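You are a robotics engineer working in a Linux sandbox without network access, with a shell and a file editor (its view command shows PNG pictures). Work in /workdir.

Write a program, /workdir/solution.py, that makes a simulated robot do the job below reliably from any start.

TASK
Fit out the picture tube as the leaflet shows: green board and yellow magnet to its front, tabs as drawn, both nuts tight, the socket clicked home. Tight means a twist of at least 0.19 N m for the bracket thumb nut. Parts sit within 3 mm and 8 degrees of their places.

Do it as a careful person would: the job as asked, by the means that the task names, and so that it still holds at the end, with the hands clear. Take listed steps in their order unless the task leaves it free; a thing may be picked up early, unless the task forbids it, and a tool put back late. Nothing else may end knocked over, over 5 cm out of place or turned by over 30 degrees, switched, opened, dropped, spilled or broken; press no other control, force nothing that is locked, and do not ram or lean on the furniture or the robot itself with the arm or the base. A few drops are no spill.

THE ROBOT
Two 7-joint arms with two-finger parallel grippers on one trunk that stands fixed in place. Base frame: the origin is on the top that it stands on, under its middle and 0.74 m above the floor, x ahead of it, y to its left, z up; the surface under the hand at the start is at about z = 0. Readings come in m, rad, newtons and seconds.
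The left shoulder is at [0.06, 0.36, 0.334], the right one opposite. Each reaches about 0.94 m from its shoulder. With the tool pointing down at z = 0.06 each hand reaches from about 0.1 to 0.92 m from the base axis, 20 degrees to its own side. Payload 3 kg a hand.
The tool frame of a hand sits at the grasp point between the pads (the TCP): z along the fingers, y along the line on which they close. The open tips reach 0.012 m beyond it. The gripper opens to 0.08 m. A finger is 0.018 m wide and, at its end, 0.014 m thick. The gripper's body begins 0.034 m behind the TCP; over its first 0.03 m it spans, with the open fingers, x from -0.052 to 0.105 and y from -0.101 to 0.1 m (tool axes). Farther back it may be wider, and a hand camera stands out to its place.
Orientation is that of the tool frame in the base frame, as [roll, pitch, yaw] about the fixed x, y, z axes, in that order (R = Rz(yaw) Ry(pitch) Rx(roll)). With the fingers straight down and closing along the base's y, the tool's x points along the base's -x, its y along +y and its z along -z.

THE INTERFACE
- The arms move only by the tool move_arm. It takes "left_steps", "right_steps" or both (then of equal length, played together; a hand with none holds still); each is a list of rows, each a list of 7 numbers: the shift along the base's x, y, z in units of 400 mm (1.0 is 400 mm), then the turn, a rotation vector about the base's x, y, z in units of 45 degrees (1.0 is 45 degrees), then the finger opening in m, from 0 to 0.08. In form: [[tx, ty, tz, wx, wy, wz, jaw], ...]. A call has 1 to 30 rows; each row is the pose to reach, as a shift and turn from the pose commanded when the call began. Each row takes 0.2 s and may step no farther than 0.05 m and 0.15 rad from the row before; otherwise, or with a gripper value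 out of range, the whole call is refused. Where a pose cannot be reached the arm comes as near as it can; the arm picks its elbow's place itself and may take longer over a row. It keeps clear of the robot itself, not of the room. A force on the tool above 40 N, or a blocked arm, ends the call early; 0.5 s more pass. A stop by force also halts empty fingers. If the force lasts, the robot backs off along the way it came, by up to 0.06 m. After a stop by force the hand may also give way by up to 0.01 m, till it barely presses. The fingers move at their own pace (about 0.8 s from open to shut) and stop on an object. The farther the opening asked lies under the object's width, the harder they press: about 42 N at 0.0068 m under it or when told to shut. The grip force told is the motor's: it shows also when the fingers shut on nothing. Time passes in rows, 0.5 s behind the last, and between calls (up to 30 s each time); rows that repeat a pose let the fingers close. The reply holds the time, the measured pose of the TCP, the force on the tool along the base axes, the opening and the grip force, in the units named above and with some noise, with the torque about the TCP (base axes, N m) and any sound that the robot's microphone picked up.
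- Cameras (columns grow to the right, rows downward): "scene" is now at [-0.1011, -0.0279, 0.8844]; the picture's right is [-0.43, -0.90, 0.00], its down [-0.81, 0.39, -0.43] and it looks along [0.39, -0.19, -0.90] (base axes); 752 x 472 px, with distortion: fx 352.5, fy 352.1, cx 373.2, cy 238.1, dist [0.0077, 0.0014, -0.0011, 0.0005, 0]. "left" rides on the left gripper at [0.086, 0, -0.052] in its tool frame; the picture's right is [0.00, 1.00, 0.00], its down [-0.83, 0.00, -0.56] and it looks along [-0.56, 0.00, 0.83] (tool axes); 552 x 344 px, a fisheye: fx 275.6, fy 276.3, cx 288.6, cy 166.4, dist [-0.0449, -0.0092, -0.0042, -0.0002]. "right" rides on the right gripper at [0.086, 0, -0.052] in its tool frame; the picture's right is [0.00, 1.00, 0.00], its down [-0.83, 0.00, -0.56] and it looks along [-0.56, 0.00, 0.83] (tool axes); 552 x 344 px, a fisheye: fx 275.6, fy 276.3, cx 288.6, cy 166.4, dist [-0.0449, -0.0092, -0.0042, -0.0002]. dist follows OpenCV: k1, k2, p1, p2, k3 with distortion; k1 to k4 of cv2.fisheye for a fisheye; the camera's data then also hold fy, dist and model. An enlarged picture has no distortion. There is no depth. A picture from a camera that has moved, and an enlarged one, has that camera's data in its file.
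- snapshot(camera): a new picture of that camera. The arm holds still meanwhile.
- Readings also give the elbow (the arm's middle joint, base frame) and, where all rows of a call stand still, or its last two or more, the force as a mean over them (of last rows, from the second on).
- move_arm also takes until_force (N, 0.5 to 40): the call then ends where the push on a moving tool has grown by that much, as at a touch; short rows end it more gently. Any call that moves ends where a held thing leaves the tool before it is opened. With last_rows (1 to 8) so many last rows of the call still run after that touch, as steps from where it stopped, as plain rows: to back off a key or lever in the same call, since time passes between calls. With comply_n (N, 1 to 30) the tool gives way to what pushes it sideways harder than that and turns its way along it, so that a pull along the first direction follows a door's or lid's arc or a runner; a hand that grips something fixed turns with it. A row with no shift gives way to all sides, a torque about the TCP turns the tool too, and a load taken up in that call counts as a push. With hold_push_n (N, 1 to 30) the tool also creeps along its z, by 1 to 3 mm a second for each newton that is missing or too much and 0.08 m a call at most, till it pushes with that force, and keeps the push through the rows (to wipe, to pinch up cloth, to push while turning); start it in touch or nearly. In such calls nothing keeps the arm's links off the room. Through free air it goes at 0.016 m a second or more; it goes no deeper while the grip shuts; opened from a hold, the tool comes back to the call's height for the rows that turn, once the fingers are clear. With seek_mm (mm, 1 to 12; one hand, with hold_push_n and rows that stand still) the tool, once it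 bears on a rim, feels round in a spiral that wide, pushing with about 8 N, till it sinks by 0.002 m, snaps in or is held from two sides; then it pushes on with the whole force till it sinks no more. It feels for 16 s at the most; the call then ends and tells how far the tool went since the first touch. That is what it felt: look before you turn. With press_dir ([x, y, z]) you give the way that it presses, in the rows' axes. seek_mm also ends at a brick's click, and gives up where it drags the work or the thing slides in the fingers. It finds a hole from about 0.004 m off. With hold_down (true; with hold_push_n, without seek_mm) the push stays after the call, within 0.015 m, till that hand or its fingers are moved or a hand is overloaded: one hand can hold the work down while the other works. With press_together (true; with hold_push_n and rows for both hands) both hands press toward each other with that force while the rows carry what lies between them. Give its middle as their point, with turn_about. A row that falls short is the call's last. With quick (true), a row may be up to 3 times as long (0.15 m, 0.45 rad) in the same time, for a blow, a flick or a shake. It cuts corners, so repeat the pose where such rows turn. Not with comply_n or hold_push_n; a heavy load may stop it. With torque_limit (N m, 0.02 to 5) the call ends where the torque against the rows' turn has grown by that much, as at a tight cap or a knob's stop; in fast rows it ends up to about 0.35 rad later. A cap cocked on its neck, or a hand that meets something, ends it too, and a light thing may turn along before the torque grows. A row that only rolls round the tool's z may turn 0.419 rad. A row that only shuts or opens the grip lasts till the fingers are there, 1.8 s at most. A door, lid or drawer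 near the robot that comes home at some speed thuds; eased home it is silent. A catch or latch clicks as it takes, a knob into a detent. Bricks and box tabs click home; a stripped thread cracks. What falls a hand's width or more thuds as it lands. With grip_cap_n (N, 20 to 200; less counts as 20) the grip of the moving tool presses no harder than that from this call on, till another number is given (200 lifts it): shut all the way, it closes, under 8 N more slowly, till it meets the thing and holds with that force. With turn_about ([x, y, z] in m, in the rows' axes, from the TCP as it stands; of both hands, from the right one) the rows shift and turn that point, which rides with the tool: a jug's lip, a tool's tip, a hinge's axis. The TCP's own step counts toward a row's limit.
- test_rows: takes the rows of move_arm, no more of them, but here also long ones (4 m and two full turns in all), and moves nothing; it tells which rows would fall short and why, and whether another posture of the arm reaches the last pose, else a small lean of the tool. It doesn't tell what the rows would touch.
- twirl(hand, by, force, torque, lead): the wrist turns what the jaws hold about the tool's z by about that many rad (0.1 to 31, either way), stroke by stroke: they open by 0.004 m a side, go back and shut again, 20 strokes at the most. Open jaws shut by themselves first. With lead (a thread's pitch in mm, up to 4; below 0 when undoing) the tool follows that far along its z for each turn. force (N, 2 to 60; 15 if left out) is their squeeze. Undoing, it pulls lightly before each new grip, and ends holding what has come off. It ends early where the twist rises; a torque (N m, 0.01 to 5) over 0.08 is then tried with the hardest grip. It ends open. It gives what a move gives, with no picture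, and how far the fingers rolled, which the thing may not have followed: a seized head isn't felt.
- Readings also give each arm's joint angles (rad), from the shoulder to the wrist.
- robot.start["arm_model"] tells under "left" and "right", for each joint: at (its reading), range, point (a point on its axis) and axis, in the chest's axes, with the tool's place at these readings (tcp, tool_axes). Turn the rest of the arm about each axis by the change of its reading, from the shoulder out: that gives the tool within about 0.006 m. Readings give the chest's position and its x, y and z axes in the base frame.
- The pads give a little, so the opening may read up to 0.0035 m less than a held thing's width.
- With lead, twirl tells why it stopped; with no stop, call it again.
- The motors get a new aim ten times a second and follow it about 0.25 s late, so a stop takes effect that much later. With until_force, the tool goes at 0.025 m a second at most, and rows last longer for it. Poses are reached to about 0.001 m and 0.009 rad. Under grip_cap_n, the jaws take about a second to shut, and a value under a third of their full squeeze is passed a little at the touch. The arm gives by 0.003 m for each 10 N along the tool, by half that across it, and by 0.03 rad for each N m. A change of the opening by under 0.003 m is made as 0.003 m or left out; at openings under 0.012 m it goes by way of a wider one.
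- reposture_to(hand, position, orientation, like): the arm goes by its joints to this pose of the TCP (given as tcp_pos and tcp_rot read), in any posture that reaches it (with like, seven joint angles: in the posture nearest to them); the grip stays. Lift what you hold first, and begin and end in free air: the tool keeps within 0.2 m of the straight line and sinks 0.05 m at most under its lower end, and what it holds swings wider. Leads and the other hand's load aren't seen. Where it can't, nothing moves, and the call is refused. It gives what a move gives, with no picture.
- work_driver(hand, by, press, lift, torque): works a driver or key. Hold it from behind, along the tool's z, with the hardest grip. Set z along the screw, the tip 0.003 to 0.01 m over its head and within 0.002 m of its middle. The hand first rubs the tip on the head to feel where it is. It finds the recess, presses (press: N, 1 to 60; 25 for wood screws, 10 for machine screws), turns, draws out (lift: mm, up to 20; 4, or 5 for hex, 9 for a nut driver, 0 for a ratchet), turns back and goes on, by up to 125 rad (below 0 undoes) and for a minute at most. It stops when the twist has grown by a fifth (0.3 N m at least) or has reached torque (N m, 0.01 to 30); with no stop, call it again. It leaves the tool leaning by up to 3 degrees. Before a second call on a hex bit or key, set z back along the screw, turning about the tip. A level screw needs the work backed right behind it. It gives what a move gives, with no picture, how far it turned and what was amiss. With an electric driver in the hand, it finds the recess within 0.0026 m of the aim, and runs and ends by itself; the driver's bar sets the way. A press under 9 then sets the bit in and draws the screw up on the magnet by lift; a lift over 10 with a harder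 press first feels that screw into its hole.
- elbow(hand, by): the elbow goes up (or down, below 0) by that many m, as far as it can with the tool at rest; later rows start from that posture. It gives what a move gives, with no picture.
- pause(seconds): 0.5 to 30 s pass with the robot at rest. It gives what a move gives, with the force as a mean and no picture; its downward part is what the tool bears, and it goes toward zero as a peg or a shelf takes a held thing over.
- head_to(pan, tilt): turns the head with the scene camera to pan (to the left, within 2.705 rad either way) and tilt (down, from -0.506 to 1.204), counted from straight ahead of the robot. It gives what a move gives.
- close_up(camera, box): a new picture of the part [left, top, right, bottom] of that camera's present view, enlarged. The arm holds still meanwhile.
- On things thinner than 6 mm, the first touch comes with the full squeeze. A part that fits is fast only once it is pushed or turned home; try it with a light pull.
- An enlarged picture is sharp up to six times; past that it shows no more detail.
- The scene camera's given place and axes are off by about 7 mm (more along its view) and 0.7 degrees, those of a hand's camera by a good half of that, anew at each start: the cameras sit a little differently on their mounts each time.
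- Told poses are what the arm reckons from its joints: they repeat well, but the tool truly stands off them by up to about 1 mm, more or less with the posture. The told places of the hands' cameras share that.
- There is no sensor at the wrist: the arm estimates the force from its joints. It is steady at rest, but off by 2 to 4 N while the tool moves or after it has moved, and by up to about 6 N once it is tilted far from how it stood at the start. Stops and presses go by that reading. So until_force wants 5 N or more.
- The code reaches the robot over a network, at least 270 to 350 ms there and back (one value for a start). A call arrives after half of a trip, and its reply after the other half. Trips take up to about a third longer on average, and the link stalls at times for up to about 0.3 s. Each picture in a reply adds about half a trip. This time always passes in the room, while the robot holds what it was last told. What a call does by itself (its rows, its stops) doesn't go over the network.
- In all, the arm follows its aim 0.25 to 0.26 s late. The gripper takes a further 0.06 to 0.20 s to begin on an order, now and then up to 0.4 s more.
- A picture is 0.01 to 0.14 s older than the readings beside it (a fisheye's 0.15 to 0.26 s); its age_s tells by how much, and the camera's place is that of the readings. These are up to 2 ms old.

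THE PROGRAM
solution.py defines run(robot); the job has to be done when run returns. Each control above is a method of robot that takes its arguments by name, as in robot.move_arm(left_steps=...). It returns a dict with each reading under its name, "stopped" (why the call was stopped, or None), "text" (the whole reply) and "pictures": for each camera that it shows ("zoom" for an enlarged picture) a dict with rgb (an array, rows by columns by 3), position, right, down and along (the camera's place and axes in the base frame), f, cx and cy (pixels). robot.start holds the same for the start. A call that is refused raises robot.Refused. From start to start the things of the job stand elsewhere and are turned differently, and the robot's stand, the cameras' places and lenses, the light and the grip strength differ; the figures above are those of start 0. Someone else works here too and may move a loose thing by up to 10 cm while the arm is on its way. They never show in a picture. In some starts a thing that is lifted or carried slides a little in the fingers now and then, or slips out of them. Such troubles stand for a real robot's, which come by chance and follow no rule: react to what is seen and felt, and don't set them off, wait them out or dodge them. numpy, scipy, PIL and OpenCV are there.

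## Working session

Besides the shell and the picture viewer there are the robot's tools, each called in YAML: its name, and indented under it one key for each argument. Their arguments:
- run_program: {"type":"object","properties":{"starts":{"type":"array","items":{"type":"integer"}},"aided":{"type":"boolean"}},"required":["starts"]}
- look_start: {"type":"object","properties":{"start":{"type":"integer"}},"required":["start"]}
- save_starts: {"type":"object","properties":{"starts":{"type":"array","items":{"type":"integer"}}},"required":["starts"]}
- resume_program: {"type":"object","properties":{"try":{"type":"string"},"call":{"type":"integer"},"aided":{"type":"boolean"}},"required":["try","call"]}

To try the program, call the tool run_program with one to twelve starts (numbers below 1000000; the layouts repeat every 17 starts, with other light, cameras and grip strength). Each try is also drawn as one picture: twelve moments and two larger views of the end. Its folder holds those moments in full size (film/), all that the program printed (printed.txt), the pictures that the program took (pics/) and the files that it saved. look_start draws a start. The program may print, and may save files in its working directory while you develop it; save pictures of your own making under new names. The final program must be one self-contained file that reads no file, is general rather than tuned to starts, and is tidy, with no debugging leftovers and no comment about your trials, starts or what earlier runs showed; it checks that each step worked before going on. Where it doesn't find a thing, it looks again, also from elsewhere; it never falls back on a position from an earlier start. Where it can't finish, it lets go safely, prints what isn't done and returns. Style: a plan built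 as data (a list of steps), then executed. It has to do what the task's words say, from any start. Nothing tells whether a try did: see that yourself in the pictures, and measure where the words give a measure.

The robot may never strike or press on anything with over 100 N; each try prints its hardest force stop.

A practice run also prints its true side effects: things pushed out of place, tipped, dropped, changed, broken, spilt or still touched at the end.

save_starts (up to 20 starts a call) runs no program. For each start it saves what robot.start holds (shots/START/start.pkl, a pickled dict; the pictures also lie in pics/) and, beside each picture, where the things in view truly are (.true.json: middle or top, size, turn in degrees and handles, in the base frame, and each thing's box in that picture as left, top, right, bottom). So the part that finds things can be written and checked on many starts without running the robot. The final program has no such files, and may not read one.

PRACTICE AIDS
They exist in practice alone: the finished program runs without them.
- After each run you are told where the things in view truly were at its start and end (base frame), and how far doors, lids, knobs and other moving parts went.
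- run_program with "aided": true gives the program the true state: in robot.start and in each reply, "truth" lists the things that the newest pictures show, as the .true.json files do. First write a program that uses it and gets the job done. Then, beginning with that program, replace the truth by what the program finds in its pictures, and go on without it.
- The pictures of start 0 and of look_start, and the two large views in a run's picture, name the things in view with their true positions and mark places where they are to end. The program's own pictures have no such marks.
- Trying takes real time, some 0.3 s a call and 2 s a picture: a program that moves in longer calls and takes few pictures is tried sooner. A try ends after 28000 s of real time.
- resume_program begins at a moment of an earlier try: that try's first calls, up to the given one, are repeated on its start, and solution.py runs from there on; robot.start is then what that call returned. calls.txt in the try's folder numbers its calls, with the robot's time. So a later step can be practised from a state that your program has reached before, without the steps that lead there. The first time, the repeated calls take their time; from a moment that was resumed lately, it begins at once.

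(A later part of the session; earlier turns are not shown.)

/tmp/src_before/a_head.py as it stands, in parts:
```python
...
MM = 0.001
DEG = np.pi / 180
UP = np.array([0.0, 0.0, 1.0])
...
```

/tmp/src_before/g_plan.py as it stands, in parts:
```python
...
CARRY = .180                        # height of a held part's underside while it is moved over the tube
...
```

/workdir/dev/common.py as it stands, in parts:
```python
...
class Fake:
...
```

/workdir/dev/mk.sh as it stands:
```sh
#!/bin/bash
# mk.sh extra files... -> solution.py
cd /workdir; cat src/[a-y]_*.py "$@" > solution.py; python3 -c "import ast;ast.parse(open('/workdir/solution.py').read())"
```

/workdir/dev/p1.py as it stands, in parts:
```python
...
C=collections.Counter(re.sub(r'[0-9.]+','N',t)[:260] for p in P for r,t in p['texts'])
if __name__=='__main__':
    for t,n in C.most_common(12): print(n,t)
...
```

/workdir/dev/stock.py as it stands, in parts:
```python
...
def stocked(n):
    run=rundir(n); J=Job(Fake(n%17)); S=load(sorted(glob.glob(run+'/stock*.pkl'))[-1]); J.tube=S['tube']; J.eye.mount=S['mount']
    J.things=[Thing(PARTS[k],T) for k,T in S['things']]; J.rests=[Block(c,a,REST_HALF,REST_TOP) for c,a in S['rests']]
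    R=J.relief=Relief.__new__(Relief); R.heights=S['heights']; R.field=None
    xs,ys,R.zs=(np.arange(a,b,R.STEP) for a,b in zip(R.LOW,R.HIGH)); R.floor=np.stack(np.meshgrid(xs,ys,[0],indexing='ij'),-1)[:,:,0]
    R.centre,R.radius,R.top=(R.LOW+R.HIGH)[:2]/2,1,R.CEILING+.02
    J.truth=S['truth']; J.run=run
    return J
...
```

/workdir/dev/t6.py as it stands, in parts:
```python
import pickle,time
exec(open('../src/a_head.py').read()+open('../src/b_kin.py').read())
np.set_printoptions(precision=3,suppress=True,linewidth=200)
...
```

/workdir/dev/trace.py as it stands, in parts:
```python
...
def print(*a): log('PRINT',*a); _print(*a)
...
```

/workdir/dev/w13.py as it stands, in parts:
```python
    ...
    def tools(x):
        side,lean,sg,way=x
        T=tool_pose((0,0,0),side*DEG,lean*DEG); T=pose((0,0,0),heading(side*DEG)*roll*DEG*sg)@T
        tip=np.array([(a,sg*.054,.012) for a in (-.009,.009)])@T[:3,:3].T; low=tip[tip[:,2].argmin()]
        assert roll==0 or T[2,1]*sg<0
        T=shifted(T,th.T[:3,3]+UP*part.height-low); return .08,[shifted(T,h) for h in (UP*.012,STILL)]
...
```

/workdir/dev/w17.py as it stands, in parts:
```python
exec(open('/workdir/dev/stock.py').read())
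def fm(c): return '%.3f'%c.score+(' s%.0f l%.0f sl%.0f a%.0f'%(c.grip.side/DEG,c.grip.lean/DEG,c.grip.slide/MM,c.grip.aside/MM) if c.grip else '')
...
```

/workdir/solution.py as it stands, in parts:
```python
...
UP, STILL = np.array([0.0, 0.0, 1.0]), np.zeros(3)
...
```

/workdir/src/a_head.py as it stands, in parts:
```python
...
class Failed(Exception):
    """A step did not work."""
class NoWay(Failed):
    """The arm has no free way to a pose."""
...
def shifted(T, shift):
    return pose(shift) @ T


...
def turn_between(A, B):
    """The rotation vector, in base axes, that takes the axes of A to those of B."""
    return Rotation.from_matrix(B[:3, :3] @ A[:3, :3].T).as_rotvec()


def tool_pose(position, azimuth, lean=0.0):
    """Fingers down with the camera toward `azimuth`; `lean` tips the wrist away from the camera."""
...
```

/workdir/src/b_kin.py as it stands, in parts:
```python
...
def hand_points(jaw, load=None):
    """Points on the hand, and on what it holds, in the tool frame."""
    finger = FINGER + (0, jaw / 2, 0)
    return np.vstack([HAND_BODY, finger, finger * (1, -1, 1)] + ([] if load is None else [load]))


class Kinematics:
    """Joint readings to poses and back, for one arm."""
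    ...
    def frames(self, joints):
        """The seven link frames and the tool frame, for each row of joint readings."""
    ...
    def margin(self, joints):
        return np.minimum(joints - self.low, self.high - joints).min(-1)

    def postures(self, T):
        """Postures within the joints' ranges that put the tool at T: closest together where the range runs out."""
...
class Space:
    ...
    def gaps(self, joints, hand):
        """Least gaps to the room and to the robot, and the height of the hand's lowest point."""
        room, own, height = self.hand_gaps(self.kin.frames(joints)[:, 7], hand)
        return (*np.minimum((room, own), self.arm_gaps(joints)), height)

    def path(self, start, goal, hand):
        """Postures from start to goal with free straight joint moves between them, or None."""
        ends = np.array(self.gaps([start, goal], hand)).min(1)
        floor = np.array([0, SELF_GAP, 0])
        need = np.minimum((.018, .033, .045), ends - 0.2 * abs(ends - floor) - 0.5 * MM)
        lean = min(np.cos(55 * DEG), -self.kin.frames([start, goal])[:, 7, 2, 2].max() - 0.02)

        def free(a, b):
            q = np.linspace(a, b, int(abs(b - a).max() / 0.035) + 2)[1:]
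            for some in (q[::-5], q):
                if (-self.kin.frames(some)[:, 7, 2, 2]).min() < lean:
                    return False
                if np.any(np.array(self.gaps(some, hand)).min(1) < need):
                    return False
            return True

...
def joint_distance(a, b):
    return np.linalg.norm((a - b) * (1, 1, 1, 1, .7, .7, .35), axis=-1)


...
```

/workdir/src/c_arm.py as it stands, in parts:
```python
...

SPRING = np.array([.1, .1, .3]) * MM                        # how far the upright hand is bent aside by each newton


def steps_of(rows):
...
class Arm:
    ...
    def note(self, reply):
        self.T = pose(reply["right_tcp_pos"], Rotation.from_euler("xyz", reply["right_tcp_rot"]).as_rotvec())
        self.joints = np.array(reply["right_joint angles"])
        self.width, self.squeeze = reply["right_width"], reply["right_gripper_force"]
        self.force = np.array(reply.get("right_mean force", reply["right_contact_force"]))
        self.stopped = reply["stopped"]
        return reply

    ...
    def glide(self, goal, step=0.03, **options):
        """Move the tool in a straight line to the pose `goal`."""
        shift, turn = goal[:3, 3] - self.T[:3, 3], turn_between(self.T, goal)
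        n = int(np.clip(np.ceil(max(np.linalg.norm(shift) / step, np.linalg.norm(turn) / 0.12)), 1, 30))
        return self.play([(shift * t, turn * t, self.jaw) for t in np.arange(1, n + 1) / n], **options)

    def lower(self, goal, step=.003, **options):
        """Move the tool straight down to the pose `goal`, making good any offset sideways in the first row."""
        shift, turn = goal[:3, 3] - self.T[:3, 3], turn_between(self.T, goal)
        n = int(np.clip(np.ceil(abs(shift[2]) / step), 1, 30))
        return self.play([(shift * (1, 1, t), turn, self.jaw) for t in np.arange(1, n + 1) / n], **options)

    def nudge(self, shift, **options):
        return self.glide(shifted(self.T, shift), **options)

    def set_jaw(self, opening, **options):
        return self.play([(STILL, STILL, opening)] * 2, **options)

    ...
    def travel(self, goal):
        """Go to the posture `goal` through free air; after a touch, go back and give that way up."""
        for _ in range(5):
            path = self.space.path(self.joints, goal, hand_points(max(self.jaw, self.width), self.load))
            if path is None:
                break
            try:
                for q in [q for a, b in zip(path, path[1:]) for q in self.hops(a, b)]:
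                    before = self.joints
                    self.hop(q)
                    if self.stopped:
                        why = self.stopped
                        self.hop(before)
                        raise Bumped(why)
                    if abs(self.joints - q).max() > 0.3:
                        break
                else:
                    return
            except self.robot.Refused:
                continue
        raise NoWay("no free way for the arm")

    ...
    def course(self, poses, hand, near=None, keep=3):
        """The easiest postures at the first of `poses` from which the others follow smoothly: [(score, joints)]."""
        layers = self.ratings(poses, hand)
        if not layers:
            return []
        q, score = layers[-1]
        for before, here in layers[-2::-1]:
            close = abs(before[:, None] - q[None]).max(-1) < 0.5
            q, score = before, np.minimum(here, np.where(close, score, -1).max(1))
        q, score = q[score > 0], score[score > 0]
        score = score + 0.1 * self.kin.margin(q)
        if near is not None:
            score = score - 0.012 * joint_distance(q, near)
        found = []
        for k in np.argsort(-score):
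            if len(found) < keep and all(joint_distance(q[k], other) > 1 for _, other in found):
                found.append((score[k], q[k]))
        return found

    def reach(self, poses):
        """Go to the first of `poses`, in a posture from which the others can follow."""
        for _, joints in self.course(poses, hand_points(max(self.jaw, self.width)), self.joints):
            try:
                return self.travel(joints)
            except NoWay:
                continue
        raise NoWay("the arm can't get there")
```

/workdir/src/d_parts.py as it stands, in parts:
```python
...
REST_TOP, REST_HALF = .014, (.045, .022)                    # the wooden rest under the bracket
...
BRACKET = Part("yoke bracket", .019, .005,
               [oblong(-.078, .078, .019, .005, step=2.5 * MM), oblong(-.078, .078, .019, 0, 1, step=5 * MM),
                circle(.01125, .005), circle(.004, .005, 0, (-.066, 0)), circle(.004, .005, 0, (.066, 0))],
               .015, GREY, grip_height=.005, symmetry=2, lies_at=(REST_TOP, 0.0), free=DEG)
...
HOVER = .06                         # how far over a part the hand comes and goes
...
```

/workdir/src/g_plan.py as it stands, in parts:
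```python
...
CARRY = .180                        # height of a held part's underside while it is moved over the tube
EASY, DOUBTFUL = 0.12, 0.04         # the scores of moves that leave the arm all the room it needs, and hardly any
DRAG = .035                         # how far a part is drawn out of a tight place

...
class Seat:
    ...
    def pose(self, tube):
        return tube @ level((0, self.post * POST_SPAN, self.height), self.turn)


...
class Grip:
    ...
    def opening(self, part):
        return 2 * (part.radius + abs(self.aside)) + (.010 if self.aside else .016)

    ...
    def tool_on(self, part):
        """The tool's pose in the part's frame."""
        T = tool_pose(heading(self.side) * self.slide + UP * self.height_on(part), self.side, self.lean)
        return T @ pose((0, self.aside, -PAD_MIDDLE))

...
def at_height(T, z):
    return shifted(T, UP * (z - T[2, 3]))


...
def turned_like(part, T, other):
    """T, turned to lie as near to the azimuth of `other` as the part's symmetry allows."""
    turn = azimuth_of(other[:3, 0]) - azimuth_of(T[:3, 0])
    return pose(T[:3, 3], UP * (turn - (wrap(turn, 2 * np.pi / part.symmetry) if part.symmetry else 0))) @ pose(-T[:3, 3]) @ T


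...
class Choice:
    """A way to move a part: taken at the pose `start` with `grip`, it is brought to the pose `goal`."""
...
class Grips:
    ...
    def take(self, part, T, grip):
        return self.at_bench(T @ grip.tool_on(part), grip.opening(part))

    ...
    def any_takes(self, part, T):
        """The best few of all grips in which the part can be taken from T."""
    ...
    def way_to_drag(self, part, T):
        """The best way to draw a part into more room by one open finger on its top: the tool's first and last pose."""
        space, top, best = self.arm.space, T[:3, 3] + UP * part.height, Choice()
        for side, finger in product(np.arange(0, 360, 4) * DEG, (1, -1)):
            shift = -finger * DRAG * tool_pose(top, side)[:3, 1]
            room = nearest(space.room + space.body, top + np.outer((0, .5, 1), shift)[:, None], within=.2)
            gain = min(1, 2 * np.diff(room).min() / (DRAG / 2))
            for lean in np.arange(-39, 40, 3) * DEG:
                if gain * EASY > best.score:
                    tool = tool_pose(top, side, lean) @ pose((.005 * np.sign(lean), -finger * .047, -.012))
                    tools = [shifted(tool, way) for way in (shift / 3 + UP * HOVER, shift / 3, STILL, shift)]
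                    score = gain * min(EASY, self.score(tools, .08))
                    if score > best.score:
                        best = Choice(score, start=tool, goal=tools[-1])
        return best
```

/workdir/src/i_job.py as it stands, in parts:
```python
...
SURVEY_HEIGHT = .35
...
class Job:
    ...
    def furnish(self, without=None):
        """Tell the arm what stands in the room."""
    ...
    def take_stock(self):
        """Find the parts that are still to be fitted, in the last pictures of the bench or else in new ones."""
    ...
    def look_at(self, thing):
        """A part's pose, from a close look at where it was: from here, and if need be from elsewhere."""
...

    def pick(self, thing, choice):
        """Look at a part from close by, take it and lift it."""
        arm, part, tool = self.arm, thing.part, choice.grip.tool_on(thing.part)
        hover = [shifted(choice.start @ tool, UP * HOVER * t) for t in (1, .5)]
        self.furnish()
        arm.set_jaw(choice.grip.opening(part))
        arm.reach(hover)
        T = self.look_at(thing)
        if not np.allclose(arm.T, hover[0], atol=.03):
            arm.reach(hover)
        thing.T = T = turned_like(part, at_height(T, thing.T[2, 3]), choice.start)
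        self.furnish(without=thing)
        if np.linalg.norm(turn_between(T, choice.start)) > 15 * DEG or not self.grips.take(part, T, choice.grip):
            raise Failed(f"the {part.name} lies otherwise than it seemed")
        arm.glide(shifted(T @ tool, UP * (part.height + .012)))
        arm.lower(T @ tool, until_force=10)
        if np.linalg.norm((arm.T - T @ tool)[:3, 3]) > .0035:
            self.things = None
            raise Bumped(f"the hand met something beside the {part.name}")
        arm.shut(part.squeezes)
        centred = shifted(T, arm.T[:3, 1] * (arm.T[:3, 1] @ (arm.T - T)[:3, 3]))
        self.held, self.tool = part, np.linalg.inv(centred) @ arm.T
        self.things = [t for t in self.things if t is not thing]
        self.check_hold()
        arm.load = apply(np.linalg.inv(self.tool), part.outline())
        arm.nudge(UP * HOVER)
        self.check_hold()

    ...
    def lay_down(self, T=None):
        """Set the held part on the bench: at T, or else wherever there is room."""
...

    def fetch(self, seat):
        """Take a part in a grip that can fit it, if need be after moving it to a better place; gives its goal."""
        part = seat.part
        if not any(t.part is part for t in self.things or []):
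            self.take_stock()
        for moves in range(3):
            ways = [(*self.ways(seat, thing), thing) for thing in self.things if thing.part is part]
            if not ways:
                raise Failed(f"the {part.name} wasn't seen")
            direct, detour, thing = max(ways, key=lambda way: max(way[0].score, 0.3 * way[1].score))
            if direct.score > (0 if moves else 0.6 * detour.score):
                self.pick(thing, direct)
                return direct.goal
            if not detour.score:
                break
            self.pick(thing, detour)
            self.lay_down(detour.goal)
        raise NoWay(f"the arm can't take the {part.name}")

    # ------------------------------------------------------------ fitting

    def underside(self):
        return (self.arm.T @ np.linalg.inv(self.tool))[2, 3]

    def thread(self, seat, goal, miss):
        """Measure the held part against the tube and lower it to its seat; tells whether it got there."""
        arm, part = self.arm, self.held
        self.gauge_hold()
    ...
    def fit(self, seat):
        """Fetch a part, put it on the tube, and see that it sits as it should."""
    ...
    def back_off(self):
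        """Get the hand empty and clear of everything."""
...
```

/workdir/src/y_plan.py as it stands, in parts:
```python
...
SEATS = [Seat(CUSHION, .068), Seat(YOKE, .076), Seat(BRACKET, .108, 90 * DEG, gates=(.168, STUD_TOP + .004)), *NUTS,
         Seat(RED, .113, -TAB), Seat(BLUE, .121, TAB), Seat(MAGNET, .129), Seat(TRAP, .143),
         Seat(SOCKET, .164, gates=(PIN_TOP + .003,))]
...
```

```bash
cd /workdir; python3 - <<'E'
p='src/i_job.py'; s=open(p).read()
old=s[s.index('    def pick(self, thing, choice):'):s.index('        self.furnish(without=thing)\n        if np.linalg.norm(turn_between(T, choice.start))')]
new='''    def approach(self, thing, tool, jaw):
        """Bring the open hand over the pose `tool`, and measure the part from close by; gives its pose."""
        arm, hover = self.arm, [shifted(tool, UP * HOVER * t) for t in (1, .5)]
        self.furnish()
        arm.set_jaw(jaw)
        arm.reach(hover)
        T = self.look_at(thing)
        if not np.allclose(arm.T, hover[0], atol=.03):
            arm.reach(hover)
        return at_height(T, thing.T[2, 3])

    def drag(self, thing, choice):
        """Press a fingertip on a part, draw it along the bench, and see that it came along."""
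        arm, shift = self.arm, (choice.goal - choice.start)[:3, 3]
        T = self.approach(thing, shifted(choice.start, shift / 3), .08)
        tool = shifted(choice.start, (T - thing.T)[:3, 3])
        for way in (shift / 3, STILL):
            arm.glide(shifted(tool, way + UP * .007))
        arm.lower(shifted(tool, -UP * .004), step=MM, until_force=22)
        arm.nudge(shift, step=.004)
        arm.nudge(UP * HOVER / 2)
        thing.T = shifted(T, 0.9 * shift)
        thing.T = at_height(self.look_at(thing), T[2, 3])

    def pick(self, thing, choice):
        """Look at a part from close by, take it and lift it."""
        arm, part, tool = self.arm, thing.part, choice.grip.tool_on(thing.part)
        T = self.approach(thing, choice.start @ tool, choice.grip.opening(part))
        thing.T = T = turned_like(part, T, choice.start)
'''
s=s.replace(old,new)
old=s[s.index('    def fetch(self, seat):'):s.index('    # ------------------------------------------------------------ fitting')]
new='''    def fetch(self, seat):
        """Take a part in a grip that can fit it, if need be after moving it to a better place; gives its goal."""
        part, moved = seat.part, False
        if not any(t.part is part for t in self.things or []):
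            self.take_stock()
        for _ in range(5):
            ways = [(*self.ways(seat, thing), thing) for thing in self.things if thing.part is part]
            if not ways:
                raise Failed(f"the {part.name} wasn't seen")
            direct, detour, thing = max(ways, key=lambda way: max(way[0].score, 0.3 * way[1].score))
            self.furnish(without=thing)
            ease = max(direct.score, detour.score)
            drag = self.grips.way_to_drag(part, thing.T) if ease < DOUBTFUL else Choice()
            if drag.score > 0.5 * ease:
                self.drag(thing, drag)
            elif direct.score > (0 if moved else 0.6 * detour.score):
                self.pick(thing, direct)
                return direct.goal
            elif detour.score:
                self.pick(thing, detour)
                self.lay_down(detour.goal)
                moved = True
            else:
                break
        raise NoWay(f"the arm can't take the {part.name}")

'''
s=s.replace(old,new)
open(p,'w').write(s)
p='src/g_plan.py'; s=open(p).read()
s=s.replace('''        """The best way to draw a part into more room by one open finger on its top: the tool's first and last pose."""
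        space, top, best = self.arm.space, T[:3, 3] + UP * part.height, Choice()
''','''        """For a part that is hard to take, the best way to draw it into more room by one open finger on its top.

        The choice holds the tool's first and last pose.
        """
        space, top, best = self.arm.space, T[:3, 3] + UP * part.height, Choice()
        if part is BRACKET or any(take.score > DOUBTFUL for take in self.any_takes(part, T)):
            return best
''')
open(p,'w').write(s)
E
cat > dev/c1.py <<'E'
import re,sys,glob,numpy as np
for f in sorted(sum([glob.glob('/workdir/runs/%s*/log.txt'%a) for a in sys.argv[1:]],[])):
    out=[]; cur=None
    for l in open(f):
        if l.startswith('pick '): name=l[5:].split('(')[0].split()[-1]; cur=None; state='pick'; pend=name
        m=re.search(r'#\d+ (\w+) t=(\d+).*p=\[(.*?)\] w=([\d.]+) g=(\d+)',l)
        if m and 'pend' in dir() and pend:
            p=np.array(eval(m[3])); g=int(m[5])
            if cur is None and g>=2 and m[1]=='move_a' and float(m[4])<.06: cur=[(int(m[2]),p)]
            elif cur is not None: cur.append((int(m[2]),p))
        if cur and l.startswith(('thread','release','PRINT')):
            P=np.array([p for t,p in cur]); L=np.linalg.norm(np.diff(P,axis=0),axis=1).sum()
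            out.append('%s %ds L%.1f x%.2f z%.2f'%(pend[:4],cur[-1][0]-cur[0][0],L,P[:,0].min(),P[:,2].max())); cur=None; pend=None
    print(f.split('/')[-2],'; '.join(out))
E
python3 dev/c1.py 047 048
```

```text
047_start0 
047_start1 
047_start2 
047_start3 
048_start0 ring 5s L0.2 x0.29 z0.20; yoke 13s L0.5 x0.17 z0.13; yoke 8s L0.6 x0.18 z0.21; brac 6s L0.1 x0.35 z0.08; brac 16s L0.6 x0.21 z0.23; nut 6s L0.3 x0.29 z0.20; nut 9s L0.5 x0.16 z0.20; ring 13s L0.6 x0.18 z0.09; ring 7s L0.6 x0.18 z0.20; ring 6s L0.5 x0.29 z0.20; magn 9s L0.4 x0.28 z0.20; trap 3s L0.3 x0.30 z0.20; sock 4s L0.3 x0.29 z0.20
048_start1 ring 11s L0.0 x0.10 z0.02; ring 11s L0.0 x0.10 z0.02; ring 13s L0.4 x0.10 z0.20; yoke 7s L0.4 x0.07 z0.24; brac 10s L0.4 x0.31 z0.22; nut 5s L0.3 x0.29 z0.20; nut 20s L0.9 x0.16 z0.13; nut 4s L0.4 x0.16 z0.20
048_start10 ring 9s L0.4 x0.29 z0.20; yoke 9s L0.3 x0.18 z0.09; yoke 10s L0.6 x0.18 z0.21; brac 4s L0.2 x0.21 z0.19; nut 7s L0.4 x0.25 z0.20; nut 6s L0.3 x0.13 z0.20; ring 9s L0.5 x0.30 z0.20; ring 4s L0.3 x0.29 z0.20; magn 5s L0.3 x0.30 z0.20; trap 19s L0.8 x0.35 z0.21; trap 3s L0.2 x0.30 z0.20; sock 6s L0.4 x0.28 z0.20
048_start11 ring 4s L0.4 x0.16 z0.20; yoke 9s L0.5 x0.30 z0.21; brac 11s L0.5 x0.31 z0.21; nut 7s L0.4 x0.24 z0.20; nut 18s L0.7 x0.17 z0.31; nut 4s L0.4 x0.28 z0.20; ring 16s L0.5 x0.40 z0.17; ring 5s L0.3 x0.30 z0.20; ring 4s L0.4 x0.30 z0.20; magn 4s L0.4 x0.27 z0.20; trap 4s L0.4 x0.19 z0.20; sock 3s L0.2 x0.29 z0.20
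048_start12 ring 4s L0.2 x0.30 z0.20; yoke 6s L0.4 x0.13 z0.22; brac 8s L0.4 x0.31 z0.19; nut 6s L0.4 x0.29 z0.23; nut 6s L0.3 x0.22 z0.20; ring 11s L0.6 x0.24 z0.20; ring 14s L0.8 x0.05 z0.23; ring 5s L0.3 x0.30 z0.20; magn 8s L0.5 x0.28 z0.25; trap 7s L0.4 x0.29 z0.21; sock 3s L0.3 x0.29 z0.20
048_start13 ring 16s L2.0 x-0.33 z0.38; yoke 4s L0.3 x0.30 z0.21; brac 17s L1.5 x-0.25 z0.28; brac 8s L0.3 x0.14 z0.20; brac 6s L0.6 x0.21 z0.21; nut 6s L0.3 x0.28 z0.20; nut 10s L0.8 x0.15 z0.27
048_start15 ring 13s L0.3 x0.29 z0.20; yoke 4s L0.2 x0.27 z0.21; brac 15s L0.9 x0.15 z0.37; nut 4s L0.2 x0.29 z0.20; nut 7s L0.4 x0.17 z0.20; ring 5s L0.4 x0.30 z0.20; ring 5s L0.3 x0.30 z0.20; magn 5s L0.4 x0.17 z0.20; trap 8s L0.4 x0.30 z0.20; sock 7s L0.3 x0.28 z0.20
048_start25 ring 4s L0.3 x0.29 z0.20; yoke 4s L0.3 x0.07 z0.21; brac 7s L0.2 x0.37 z0.08; brac 10s L0.7 x0.29 z0.34; nut 10s L0.6 x0.19 z0.23
048_start4 ring 6s L0.3 x0.13 z0.20; yoke 16s L0.4 x0.15 z0.13; yoke 5s L0.3 x0.13 z0.21; brac 3s L0.3 x0.31 z0.19; nut 3s L0.2 x0.29 z0.20; nut 17s L0.5 x0.21 z0.15; nut 6s L0.4 x0.28 z0.20
048_start6 ring 10s L0.4 x0.38 z0.09; ring 9s L0.4 x0.29 z0.20; yoke 1s L0.1 x0.12 z0.09
048_start8 ring 3s L0.3 x0.30 z0.20; yoke 4s L0.3 x0.07 z0.21; brac 7s L0.2 x0.37 z0.08; brac 5s L0.4 x0.31 z0.26; nut 10s L0.6 x0.19 z0.20
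048_start9 ring 7s L0.6 x0.12 z0.20; yoke 15s L0.7 x0.27 z0.21; brac 7s L0.1 x0.40 z0.08; brac 10s L0.5 x0.29 z0.19; nut 5s L0.3 x0.26 z0.20; nut 11s L0.8 x0.20 z0.30; ring 0s L0.0 x0.37 z0.02; ring 9s L0.5 x0.30 z0.22; ring 17s L0.7 x0.18 z0.21; ring 4s L0.3 x0.18 z0.20; magn 4s L0.3 x0.26 z0.20; trap 6s L0.4 x0.30 z0.20; sock 5s L0.3 x0.24 z0.20
```

```bash
cd /workdir; cat > dev/sim.py <<'E'
# planner-only rehearsal: no vision, ideal arm
exec(open('/workdir/dev/stock.py').read())
class Ideal(Fake):
    def __init__(s,n):
        Fake.__init__(s,n); s.kin=Kinematics(s.start,'right'); s.q=np.array(s.start['right_joint angles']); s.w=.08; s.track=[]; s.J=None; s.bad=0
    def reply(s):
        T=s.kin.tool(s.q)
        return {'right_tcp_pos':T[:3,3],'right_tcp_rot':Rotation.from_matrix(T[:3,:3]).as_euler('xyz'),'right_joint angles':s.q,'right_width':s.w,'right_gripper_force':20,'right_contact_force':[0,0,0],'stopped':None}
    def go(s,q):
        if s.J.held: s.track+=list(s.kin.frames(np.linspace(s.q,q,8))[:,7,:3,3])
        s.q=np.array(q)
    def reposture_to(s,like,**k): s.go(like); return s.reply()
    def move_arm(s,right_steps,**k):
        T0=s.kin.tool(s.q)
        for r in right_steps:
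            r=np.array(r)
            if abs(r[:6]).max()<1e-9: continue
            T=pose(T0[:3,3]+r[:3]*.4,r[3:6]*np.pi/4)@pose(-T0[:3,3])@T0; Q=s.kin.postures(T)
            if not len(Q): s.bad+=1; continue
            d=joint_distance(Q,s.q); s.bad+=d.min()>.8; s.go(Q[d.argmin()])
        s.w=right_steps[-1][6]; return s.reply()
def ideal(J,n):
    R=Ideal(n); R.J=J; J.robot=J.arm.robot=R
    def look_at(th): return th.T
    J.look_at=look_at; J.holds=lambda:True; J.gauge_hold=J.gauge_tube=lambda:None; J.inspect=lambda s:None; J.click_home=lambda:None; J.take_stock=lambda:[]
    J.out=[]; rel=J.release
    def release():
        P=np.array(R.track); R.track=[]; L=np.linalg.norm(np.diff(P,axis=0),axis=1).sum()
        J.out.append((J.held.name.split()[-1][:4],L,P[:,0].min(),P[:,2].max())); rel()
    J.release=release
    J.furnish(); R.q=J.arm.course([tool_pose((.22,-.94-(.0),SURVEY_HEIGHT),180*DEG,30*DEG)],hand_points(.08),np.array([-.9,.9,0,1.5,0,.5,0]))[0][1]; J.arm.note(R.reply())
    return R
def rehearse(J,R,tag):
    t=time.time(); tr=[]
    for seat in SEATS:
        for k in range(3):
            try:
                if k: J.back_off()
                J.fit(seat); break
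            except Failed as e: tr.append(str(e))
        else: tr.append('GAVE UP'); break
    o=J.out; print(tag,'n=%d L=%.1f bad=%d %.0fs'%(len(o),sum(x[1] for x in o),R.bad,time.time()-t),['%s L%.1f x%.2f z%.2f'%x for x in o if x[1]>1 or x[2]<.05 or x[3]>.33],tr,flush=True)
if __name__=='__main__' and sys.argv[0].endswith('sim.py'):
    for n in map(int,sys.argv[1:]):
        J=stocked(n); R=ideal(J,n); rehearse(J,R,n)
E
export OMP_NUM_THREADS=1; (timeout 560 python3 -u dev/sim.py 0 1 2 3 4 5 6 7 > /tmp/w1a.txt 2>&1 &) ; timeout 560 python3 -u dev/sim.py 8 9 10 11 12 13 14 15 16 > /tmp/w1b.txt 2>&1; cat /tmp/w1a.txt; echo; cat /tmp/w1b.txt
```

```text
0 n=4 L=1.6 bad=0 6s [] ["the arm can't get there", "the arm can't get there", "the arm can't get there", 'GAVE UP']
1 n=3 L=1.0 bad=0 3s [] ["the arm can't get there", "the arm can't get there", "the arm can't get there", 'GAVE UP']
2 n=4 L=1.4 bad=0 8s [] ["the arm can't get there", "the arm can't get there", "the arm can't get there", 'GAVE UP']
3 n=3 L=1.0 bad=0 4s [] ["the arm can't get there", "the arm can't get there", "the arm can't get there", 'GAVE UP']
4 n=3 L=1.6 bad=0 6s ['yoke L1.1 x0.16 z0.25'] ["the arm can't get there", "the arm can't get there", "the arm can't get there", 'GAVE UP']
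5 n=4 L=2.0 bad=0 13s ['yoke L1.1 x0.12 z0.13'] ["the arm can't get there", "the arm can't get there", "the arm can't get there", 'GAVE UP']

8 n=3 L=1.0 bad=0 7s [] ["the arm can't get there", "the arm can't get there", "the arm can't get there", 'GAVE UP']
9 n=3 L=2.3 bad=0 5s [] ["the arm can't get there", "the arm can't get there", "the arm can't get there", 'GAVE UP']
10 n=4 L=1.9 bad=0 6s [] ["the arm can't get there", "the arm can't get there", "the arm can't get there", 'GAVE UP']
11 n=3 L=0.9 bad=0 3s [] ["the arm can't get there", "the arm can't get there", "the arm can't get there", 'GAVE UP']
12 n=3 L=1.3 bad=0 5s [] ["the arm can't get there", "the arm can't get there", "the arm can't get there", 'GAVE UP']
13 n=3 L=2.2 bad=0 5s ['ring L1.8 x-0.22 z0.43'] ["the arm can't get there", "the arm can't get there", "the arm can't get there", 'GAVE UP']
14 n=3 L=2.5 bad=0 5s ['yoke L1.9 x0.13 z0.39'] ["the arm can't get there", "the arm can't get there", "the arm can't get there", 'GAVE UP']
15 n=3 L=1.2 bad=0 5s [] ["the arm can't get there", "the arm can't get there", "the arm can't get there", 'GAVE UP']
16 n=3 L=1.0 bad=0 3s [] ["the arm can't get there", "the arm can't get there", "the arm can't get there", 'GAVE UP']
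```

```bash
cd /workdir; pkill -f sim.py; cat > /tmp/d.py <<'E'
exec(open('/workdir/dev/sim.py').read())
import traceback
J=stocked(16); R=ideal(J,16)
for seat in SEATS[:4]:
    try: J.fit(seat); print(seat,J.arm.T[:3,3],R.q)
    except Failed: traceback.print_exc(); print(J.arm.T[:3,3],J.arm.space.gaps([R.q],hand_points(J.arm.jaw)),J.arm.jaw)
E
OMP_NUM_THREADS=1 python3 /tmp/d.py
```

```text
rubber cushion ring [ 0.259 -0.35   0.206] [-0.637 -0.401  0.606  2.786  0.258  1.503 -0.08 ]
[ 0.342 -0.205  0.089] (array([0.06]), array([0.043]), array([0.075])) 0.0
[ 0.31  -0.491  0.081] (array([0.046]), array([0.042]), array([0.067])) 0.0
[ 0.378 -0.444  0.076] (array([0.019]), array([0.036]), array([0.062])) 0.0Traceback (most recent call last):
  File "/tmp/d.py", line 5, in <module>
    try: J.fit(seat); print(seat,J.arm.T[:3,3],R.q)
         ~~~~~^^^^^^
  File "<string>", line 1623, in fit
  File "<string>", line 507, in reach
NoWay: the arm can't get there
Traceback (most recent call last):
  File "/tmp/d.py", line 5, in <module>
    try: J.fit(seat); print(seat,J.arm.T[:3,3],R.q)
         ~~~~~^^^^^^
  File "<string>", line 1623, in fit
  File "<string>", line 507, in reach
NoWay: the arm can't get there
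Traceback (most recent call last):
  File "/tmp/d.py", line 5, in <module>
    try: J.fit(seat); print(seat,J.arm.T[:3,3],R.q)
         ~~~~~^^^^^^
  File "<string>", line 1623, in fit
  File "<string>", line 507, in reach
NoWay: the arm can't get there
```

```bash
cd /workdir; python3 - <<'E'
p='dev/sim.py'; s=open(p).read()
s=s.replace("s.w=right_steps[-1][6]; return","s.w=right_steps[-1][6] or 2*s.part.radius; return")
s=s.replace("def look_at(th): return th.T","def look_at(th): R.part=th.part; return th.T")
open(p,'w').write(s)
E
export OMP_NUM_THREADS=1; (timeout 560 python3 -u dev/sim.py 0 1 2 3 4 5 6 7 > /tmp/w1a.txt 2>&1 &) ; timeout 560 python3 -u dev/sim.py 8 9 10 11 12 13 14 15 16 > /tmp/w1b.txt 2>&1; sleep 45; cat /tmp/w1a.txt; echo; cat /tmp/w1b.txt
```

```text
0 n=12 L=7.2 bad=0 18s ['brac L0.9 x0.21 z0.34'] []
1 n=12 L=6.2 bad=1 46s [] []
2 n=12 L=6.8 bad=0 23s [] []
3 n=12 L=7.1 bad=0 28s ['nut L1.0 x0.16 z0.19', 'ring L1.1 x0.07 z0.20'] []
4 n=11 L=5.8 bad=0 43s [] []
5 n=14 L=6.9 bad=0 39s ['yoke L1.1 x0.12 z0.13'] []

8 n=13 L=7.7 bad=0 57s ['sock L1.5 x0.11 z0.25'] []
9 n=13 L=6.8 bad=0 17s [] []
10 n=12 L=5.6 bad=0 12s [] []
11 n=11 L=6.0 bad=0 11s ['nut L1.0 x0.24 z0.34'] []
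12 n=11 L=5.8 bad=0 13s ['ring L0.7 x0.05 z0.15'] []
13 n=11 L=8.3 bad=0 26s ['ring L1.8 x-0.22 z0.43', 'brac L1.6 x-0.15 z0.32'] []
14 n=12 L=6.5 bad=0 16s [] []
15 n=10 L=5.6 bad=0 11s ['brac L0.9 x-0.09 z0.25'] []
16 n=11 L=5.4 bad=0 11s [] []
```

```bash
cd /workdir; pkill -f sim.py; python3 - <<'E'
p='src/b_kin.py'; s=open(p).read()
s=s.replace('''    def path(self, start, goal, hand):
        """Postures from start to goal with free straight joint moves between them, or None."""
''','''    def path(self, start, goal, hand, back=-1.0):
        """Postures from start to goal with free straight joint moves between them, or None.

        On the way the tool keeps pointing down, and stays ahead of x = `back`.
        """
''')
s=s.replace('''        lean = min(np.cos(55 * DEG), -self.kin.frames([start, goal])[:, 7, 2, 2].max() - 0.02)
''','''        tools = self.kin.frames([start, goal])[:, 7]
        lean, back = min(np.cos(55 * DEG), -tools[:, 2, 2].max() - 0.02), min(back, tools[:, 0, 3].min() - .02)
''')
s=s.replace('''                if (-self.kin.frames(some)[:, 7, 2, 2]).min() < lean:
                    return False
''','''                tools = self.kin.frames(some)[:, 7]
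                if -tools[:, 2, 2].max() < lean or tools[:, 0, 3].min() < back:
                    return False
''')
open(p,'w').write(s)
p='src/c_arm.py'; s=open(p).read()
s=s.replace('''            path = self.space.path(self.joints, goal, hand_points(max(self.jaw, self.width), self.load))
''','''            path = self.space.path(self.joints, goal, hand_points(max(self.jaw, self.width), self.load),
                                   -1.0 if self.load is None else OVER_BENCH)
''')
s=s.replace('''SPRING = np.array([.1, .1, .3]) * MM                        # how far the upright hand is bent aside by each newton
''','''SPRING = np.array([.1, .1, .3]) * MM                        # how far the upright hand is bent aside by each newton
OVER_BENCH = .10                                            # a part is carried no farther back than this
''')
s=s.replace('''        score = score + 0.1 * self.kin.margin(q)
        if near is not None:
            score = score - 0.012 * joint_distance(q, near)
''','''        score = score + 0.1 * self.kin.margin(q)
        if near is not None:
            score = np.minimum(score, (EASY + score) / 2) - 0.02 * joint_distance(q, near)
''')
s=s.replace('''    def reach(self, poses):
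        """Go to the first of `poses`, in a posture from which the others can follow."""
        for _, joints in self.course(poses, hand_points(max(self.jaw, self.width)), self.joints):
''','''    def reach(self, poses, near=None):
        """Go to the first of `poses`, in a posture from which the others can follow and rather like `near`."""
        near = self.joints if near is None else near
        for _, joints in self.course(poses, hand_points(max(self.jaw, self.width)), near):
''')
s=s.replace('''OVER_BENCH = .10 ''','''EASY, DOUBTFUL = 0.12, 0.04                                 # scores of moves with all the room they need, and hardly any
OVER_BENCH = .10 ''')
open(p,'w').write(s)
p='src/g_plan.py'; s=open(p).read()
s=s.replace('''EASY, DOUBTFUL = 0.12, 0.04         # the scores of moves that leave the arm all the room it needs, and hardly any
''','')
open(p,'w').write(s)
E
grep -n "def score" -A4 src/g_plan.py; grep -n "Choice(" src/*.py
```

```text
112:    def score(self, tools, jaw):
113-        found = self.arm.course(tools, hand_points(jaw), keep=1)
114-        return found[0][0] if found else 0
115-
116-    def at_bench(self, tool, jaw):
src/g_plan.py:142:        fits = [Choice(self.score(self.way_in(seat, T, grip.tool_on(part), tube), 2 * part.radius + .008), grip, goal=T)
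src/g_plan.py:148:        best, tried = Choice(), set()
src/g_plan.py:175:        takes = [Choice(min(EASY, self.take(part, T, grip)) * grip.plainness(), grip, T) for grip in best]
src/g_plan.py:199:        takes, best = self.any_takes(part, T), Choice()
src/g_plan.py:219:        space, top, best = self.arm.space, T[:3, 3] + UP * part.height, Choice()
src/g_plan.py:232:                        best = Choice(score, start=tool, goal=tools[-1])
src/i_job.py:311:            return direct, Choice()
src/i_job.py:326:            drag = self.grips.way_to_drag(part, thing.T) if ease < DOUBTFUL else Choice()
```

```bash
cd /workdir; python3 - <<'E'
p='src/i_job.py'; s=open(p).read()
s=s.replace('''    def approach(self, thing, tool, jaw):
        """Bring the open hand over the pose `tool`, and measure the part from close by; gives its pose."""
        arm, hover = self.arm, [shifted(tool, UP * HOVER * t) for t in (1, .5)]
        self.furnish()
        arm.set_jaw(jaw)
        arm.reach(hover)
        T = self.look_at(thing)
        if not np.allclose(arm.T, hover[0], atol=.03):
            arm.reach(hover)
''','''    def approach(self, thing, tool, jaw, onward=None):
        """Bring the open hand over the pose `tool`, and measure the part from close by; gives its pose."""
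        arm, hover = self.arm, [shifted(tool, UP * HOVER * t) for t in (1, .5)]
        self.furnish()
        arm.set_jaw(jaw)
        arm.reach(hover, onward)
        T = self.look_at(thing)
        if not np.allclose(arm.T, hover[0], atol=.03):
            arm.reach(hover, onward)
''')
s=s.replace('''    def pick(self, thing, choice):
        """Look at a part from close by, take it and lift it."""
        arm, part, tool = self.arm, thing.part, choice.grip.tool_on(thing.part)
        T = self.approach(thing, choice.start @ tool, choice.grip.opening(part))
''','''    def pick(self, thing, choice):
        """Look at a part from close by, take it and lift it."""
        arm, part, tool = self.arm, thing.part, choice.grip.tool_on(thing.part)
        onward = at_height(choice.goal, CARRY if choice.goal[2, 3] > REST_TOP else HOVER) @ tool
        T = self.approach(thing, choice.start @ tool, choice.grip.opening(part), onward)
''')
open(p,'w').write(s)
p='src/c_arm.py'; s=open(p).read()
old=s[s.index('    def reach(self'):]
new='''    def reach(self, poses, onward=None):
        """Go to the first of `poses`, in a posture from which the others can follow and that suits the pose `onward`."""
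        hand = hand_points(max(self.jaw, self.width))
        nears = [] if onward is None else self.course([onward], hand)
        found = [(score + min(more, EASY), joints) for more, near in nears or [(0, self.joints)]
                 for score, joints in self.course(poses, hand, near)]
        for _, joints in sorted(found, key=lambda f: -f[0])[:4]:
            try:
                return self.travel(joints)
            except NoWay:
                continue
        raise NoWay("the arm can't get there")
'''
s=s.replace(old,new)
open(p,'w').write(s)
E
export OMP_NUM_THREADS=1; (timeout 560 python3 -u dev/sim.py 0 1 2 3 4 5 6 7 > /tmp/w1a.txt 2>&1 &) ; timeout 560 python3 -u dev/sim.py 8 9 10 11 12 13 14 15 16 > /tmp/w1b.txt 2>&1; while pgrep -f sim.py >/dev/null; do sleep 3; done; cat /tmp/w1a.txt; echo; cat /tmp/w1b.txt
```

```text
0 n=12 L=6.8 bad=0 18s ['brac L0.9 x0.21 z0.39'] []
1 n=12 L=6.1 bad=1 46s ['nut L1.1 x0.16 z0.31'] []
2 n=12 L=7.3 bad=0 45s ['brac L1.1 x0.16 z0.42'] []
3 n=12 L=6.9 bad=0 43s ['ring L1.0 x0.07 z0.26'] []
4 n=11 L=5.3 bad=1 65s [] []
5 n=14 L=6.8 bad=0 50s ['yoke L1.0 x0.13 z0.16'] []
6 n=15 L=8.3 bad=0 48s ['ring L1.0 x0.08 z0.16'] []
7 n=14 L=6.7 bad=0 47s ['nut L1.0 x0.08 z0.23'] []

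8 n=13 L=6.4 bad=0 55s [] []
9 n=13 L=6.4 bad=0 23s [] []
10 n=12 L=5.4 bad=0 27s ['ring L0.8 x0.26 z0.33'] []
11 n=11 L=5.4 bad=0 17s [] []
12 n=11 L=5.3 bad=0 30s ['ring L0.8 x0.05 z0.19'] []
13 n=11 L=6.3 bad=0 65s ['ring L1.0 x0.01 z0.40', 'brac L1.2 x0.13 z0.30'] []
14 n=12 L=5.9 bad=0 23s [] []
15 n=10 L=5.4 bad=0 14s ['brac L1.1 x0.12 z0.23'] []
16 n=11 L=5.8 bad=0 19s [] []
```

```bash
cd /workdir; dev/mk.sh dev/log.py dev/trace.py
```

```text
(no output)
```

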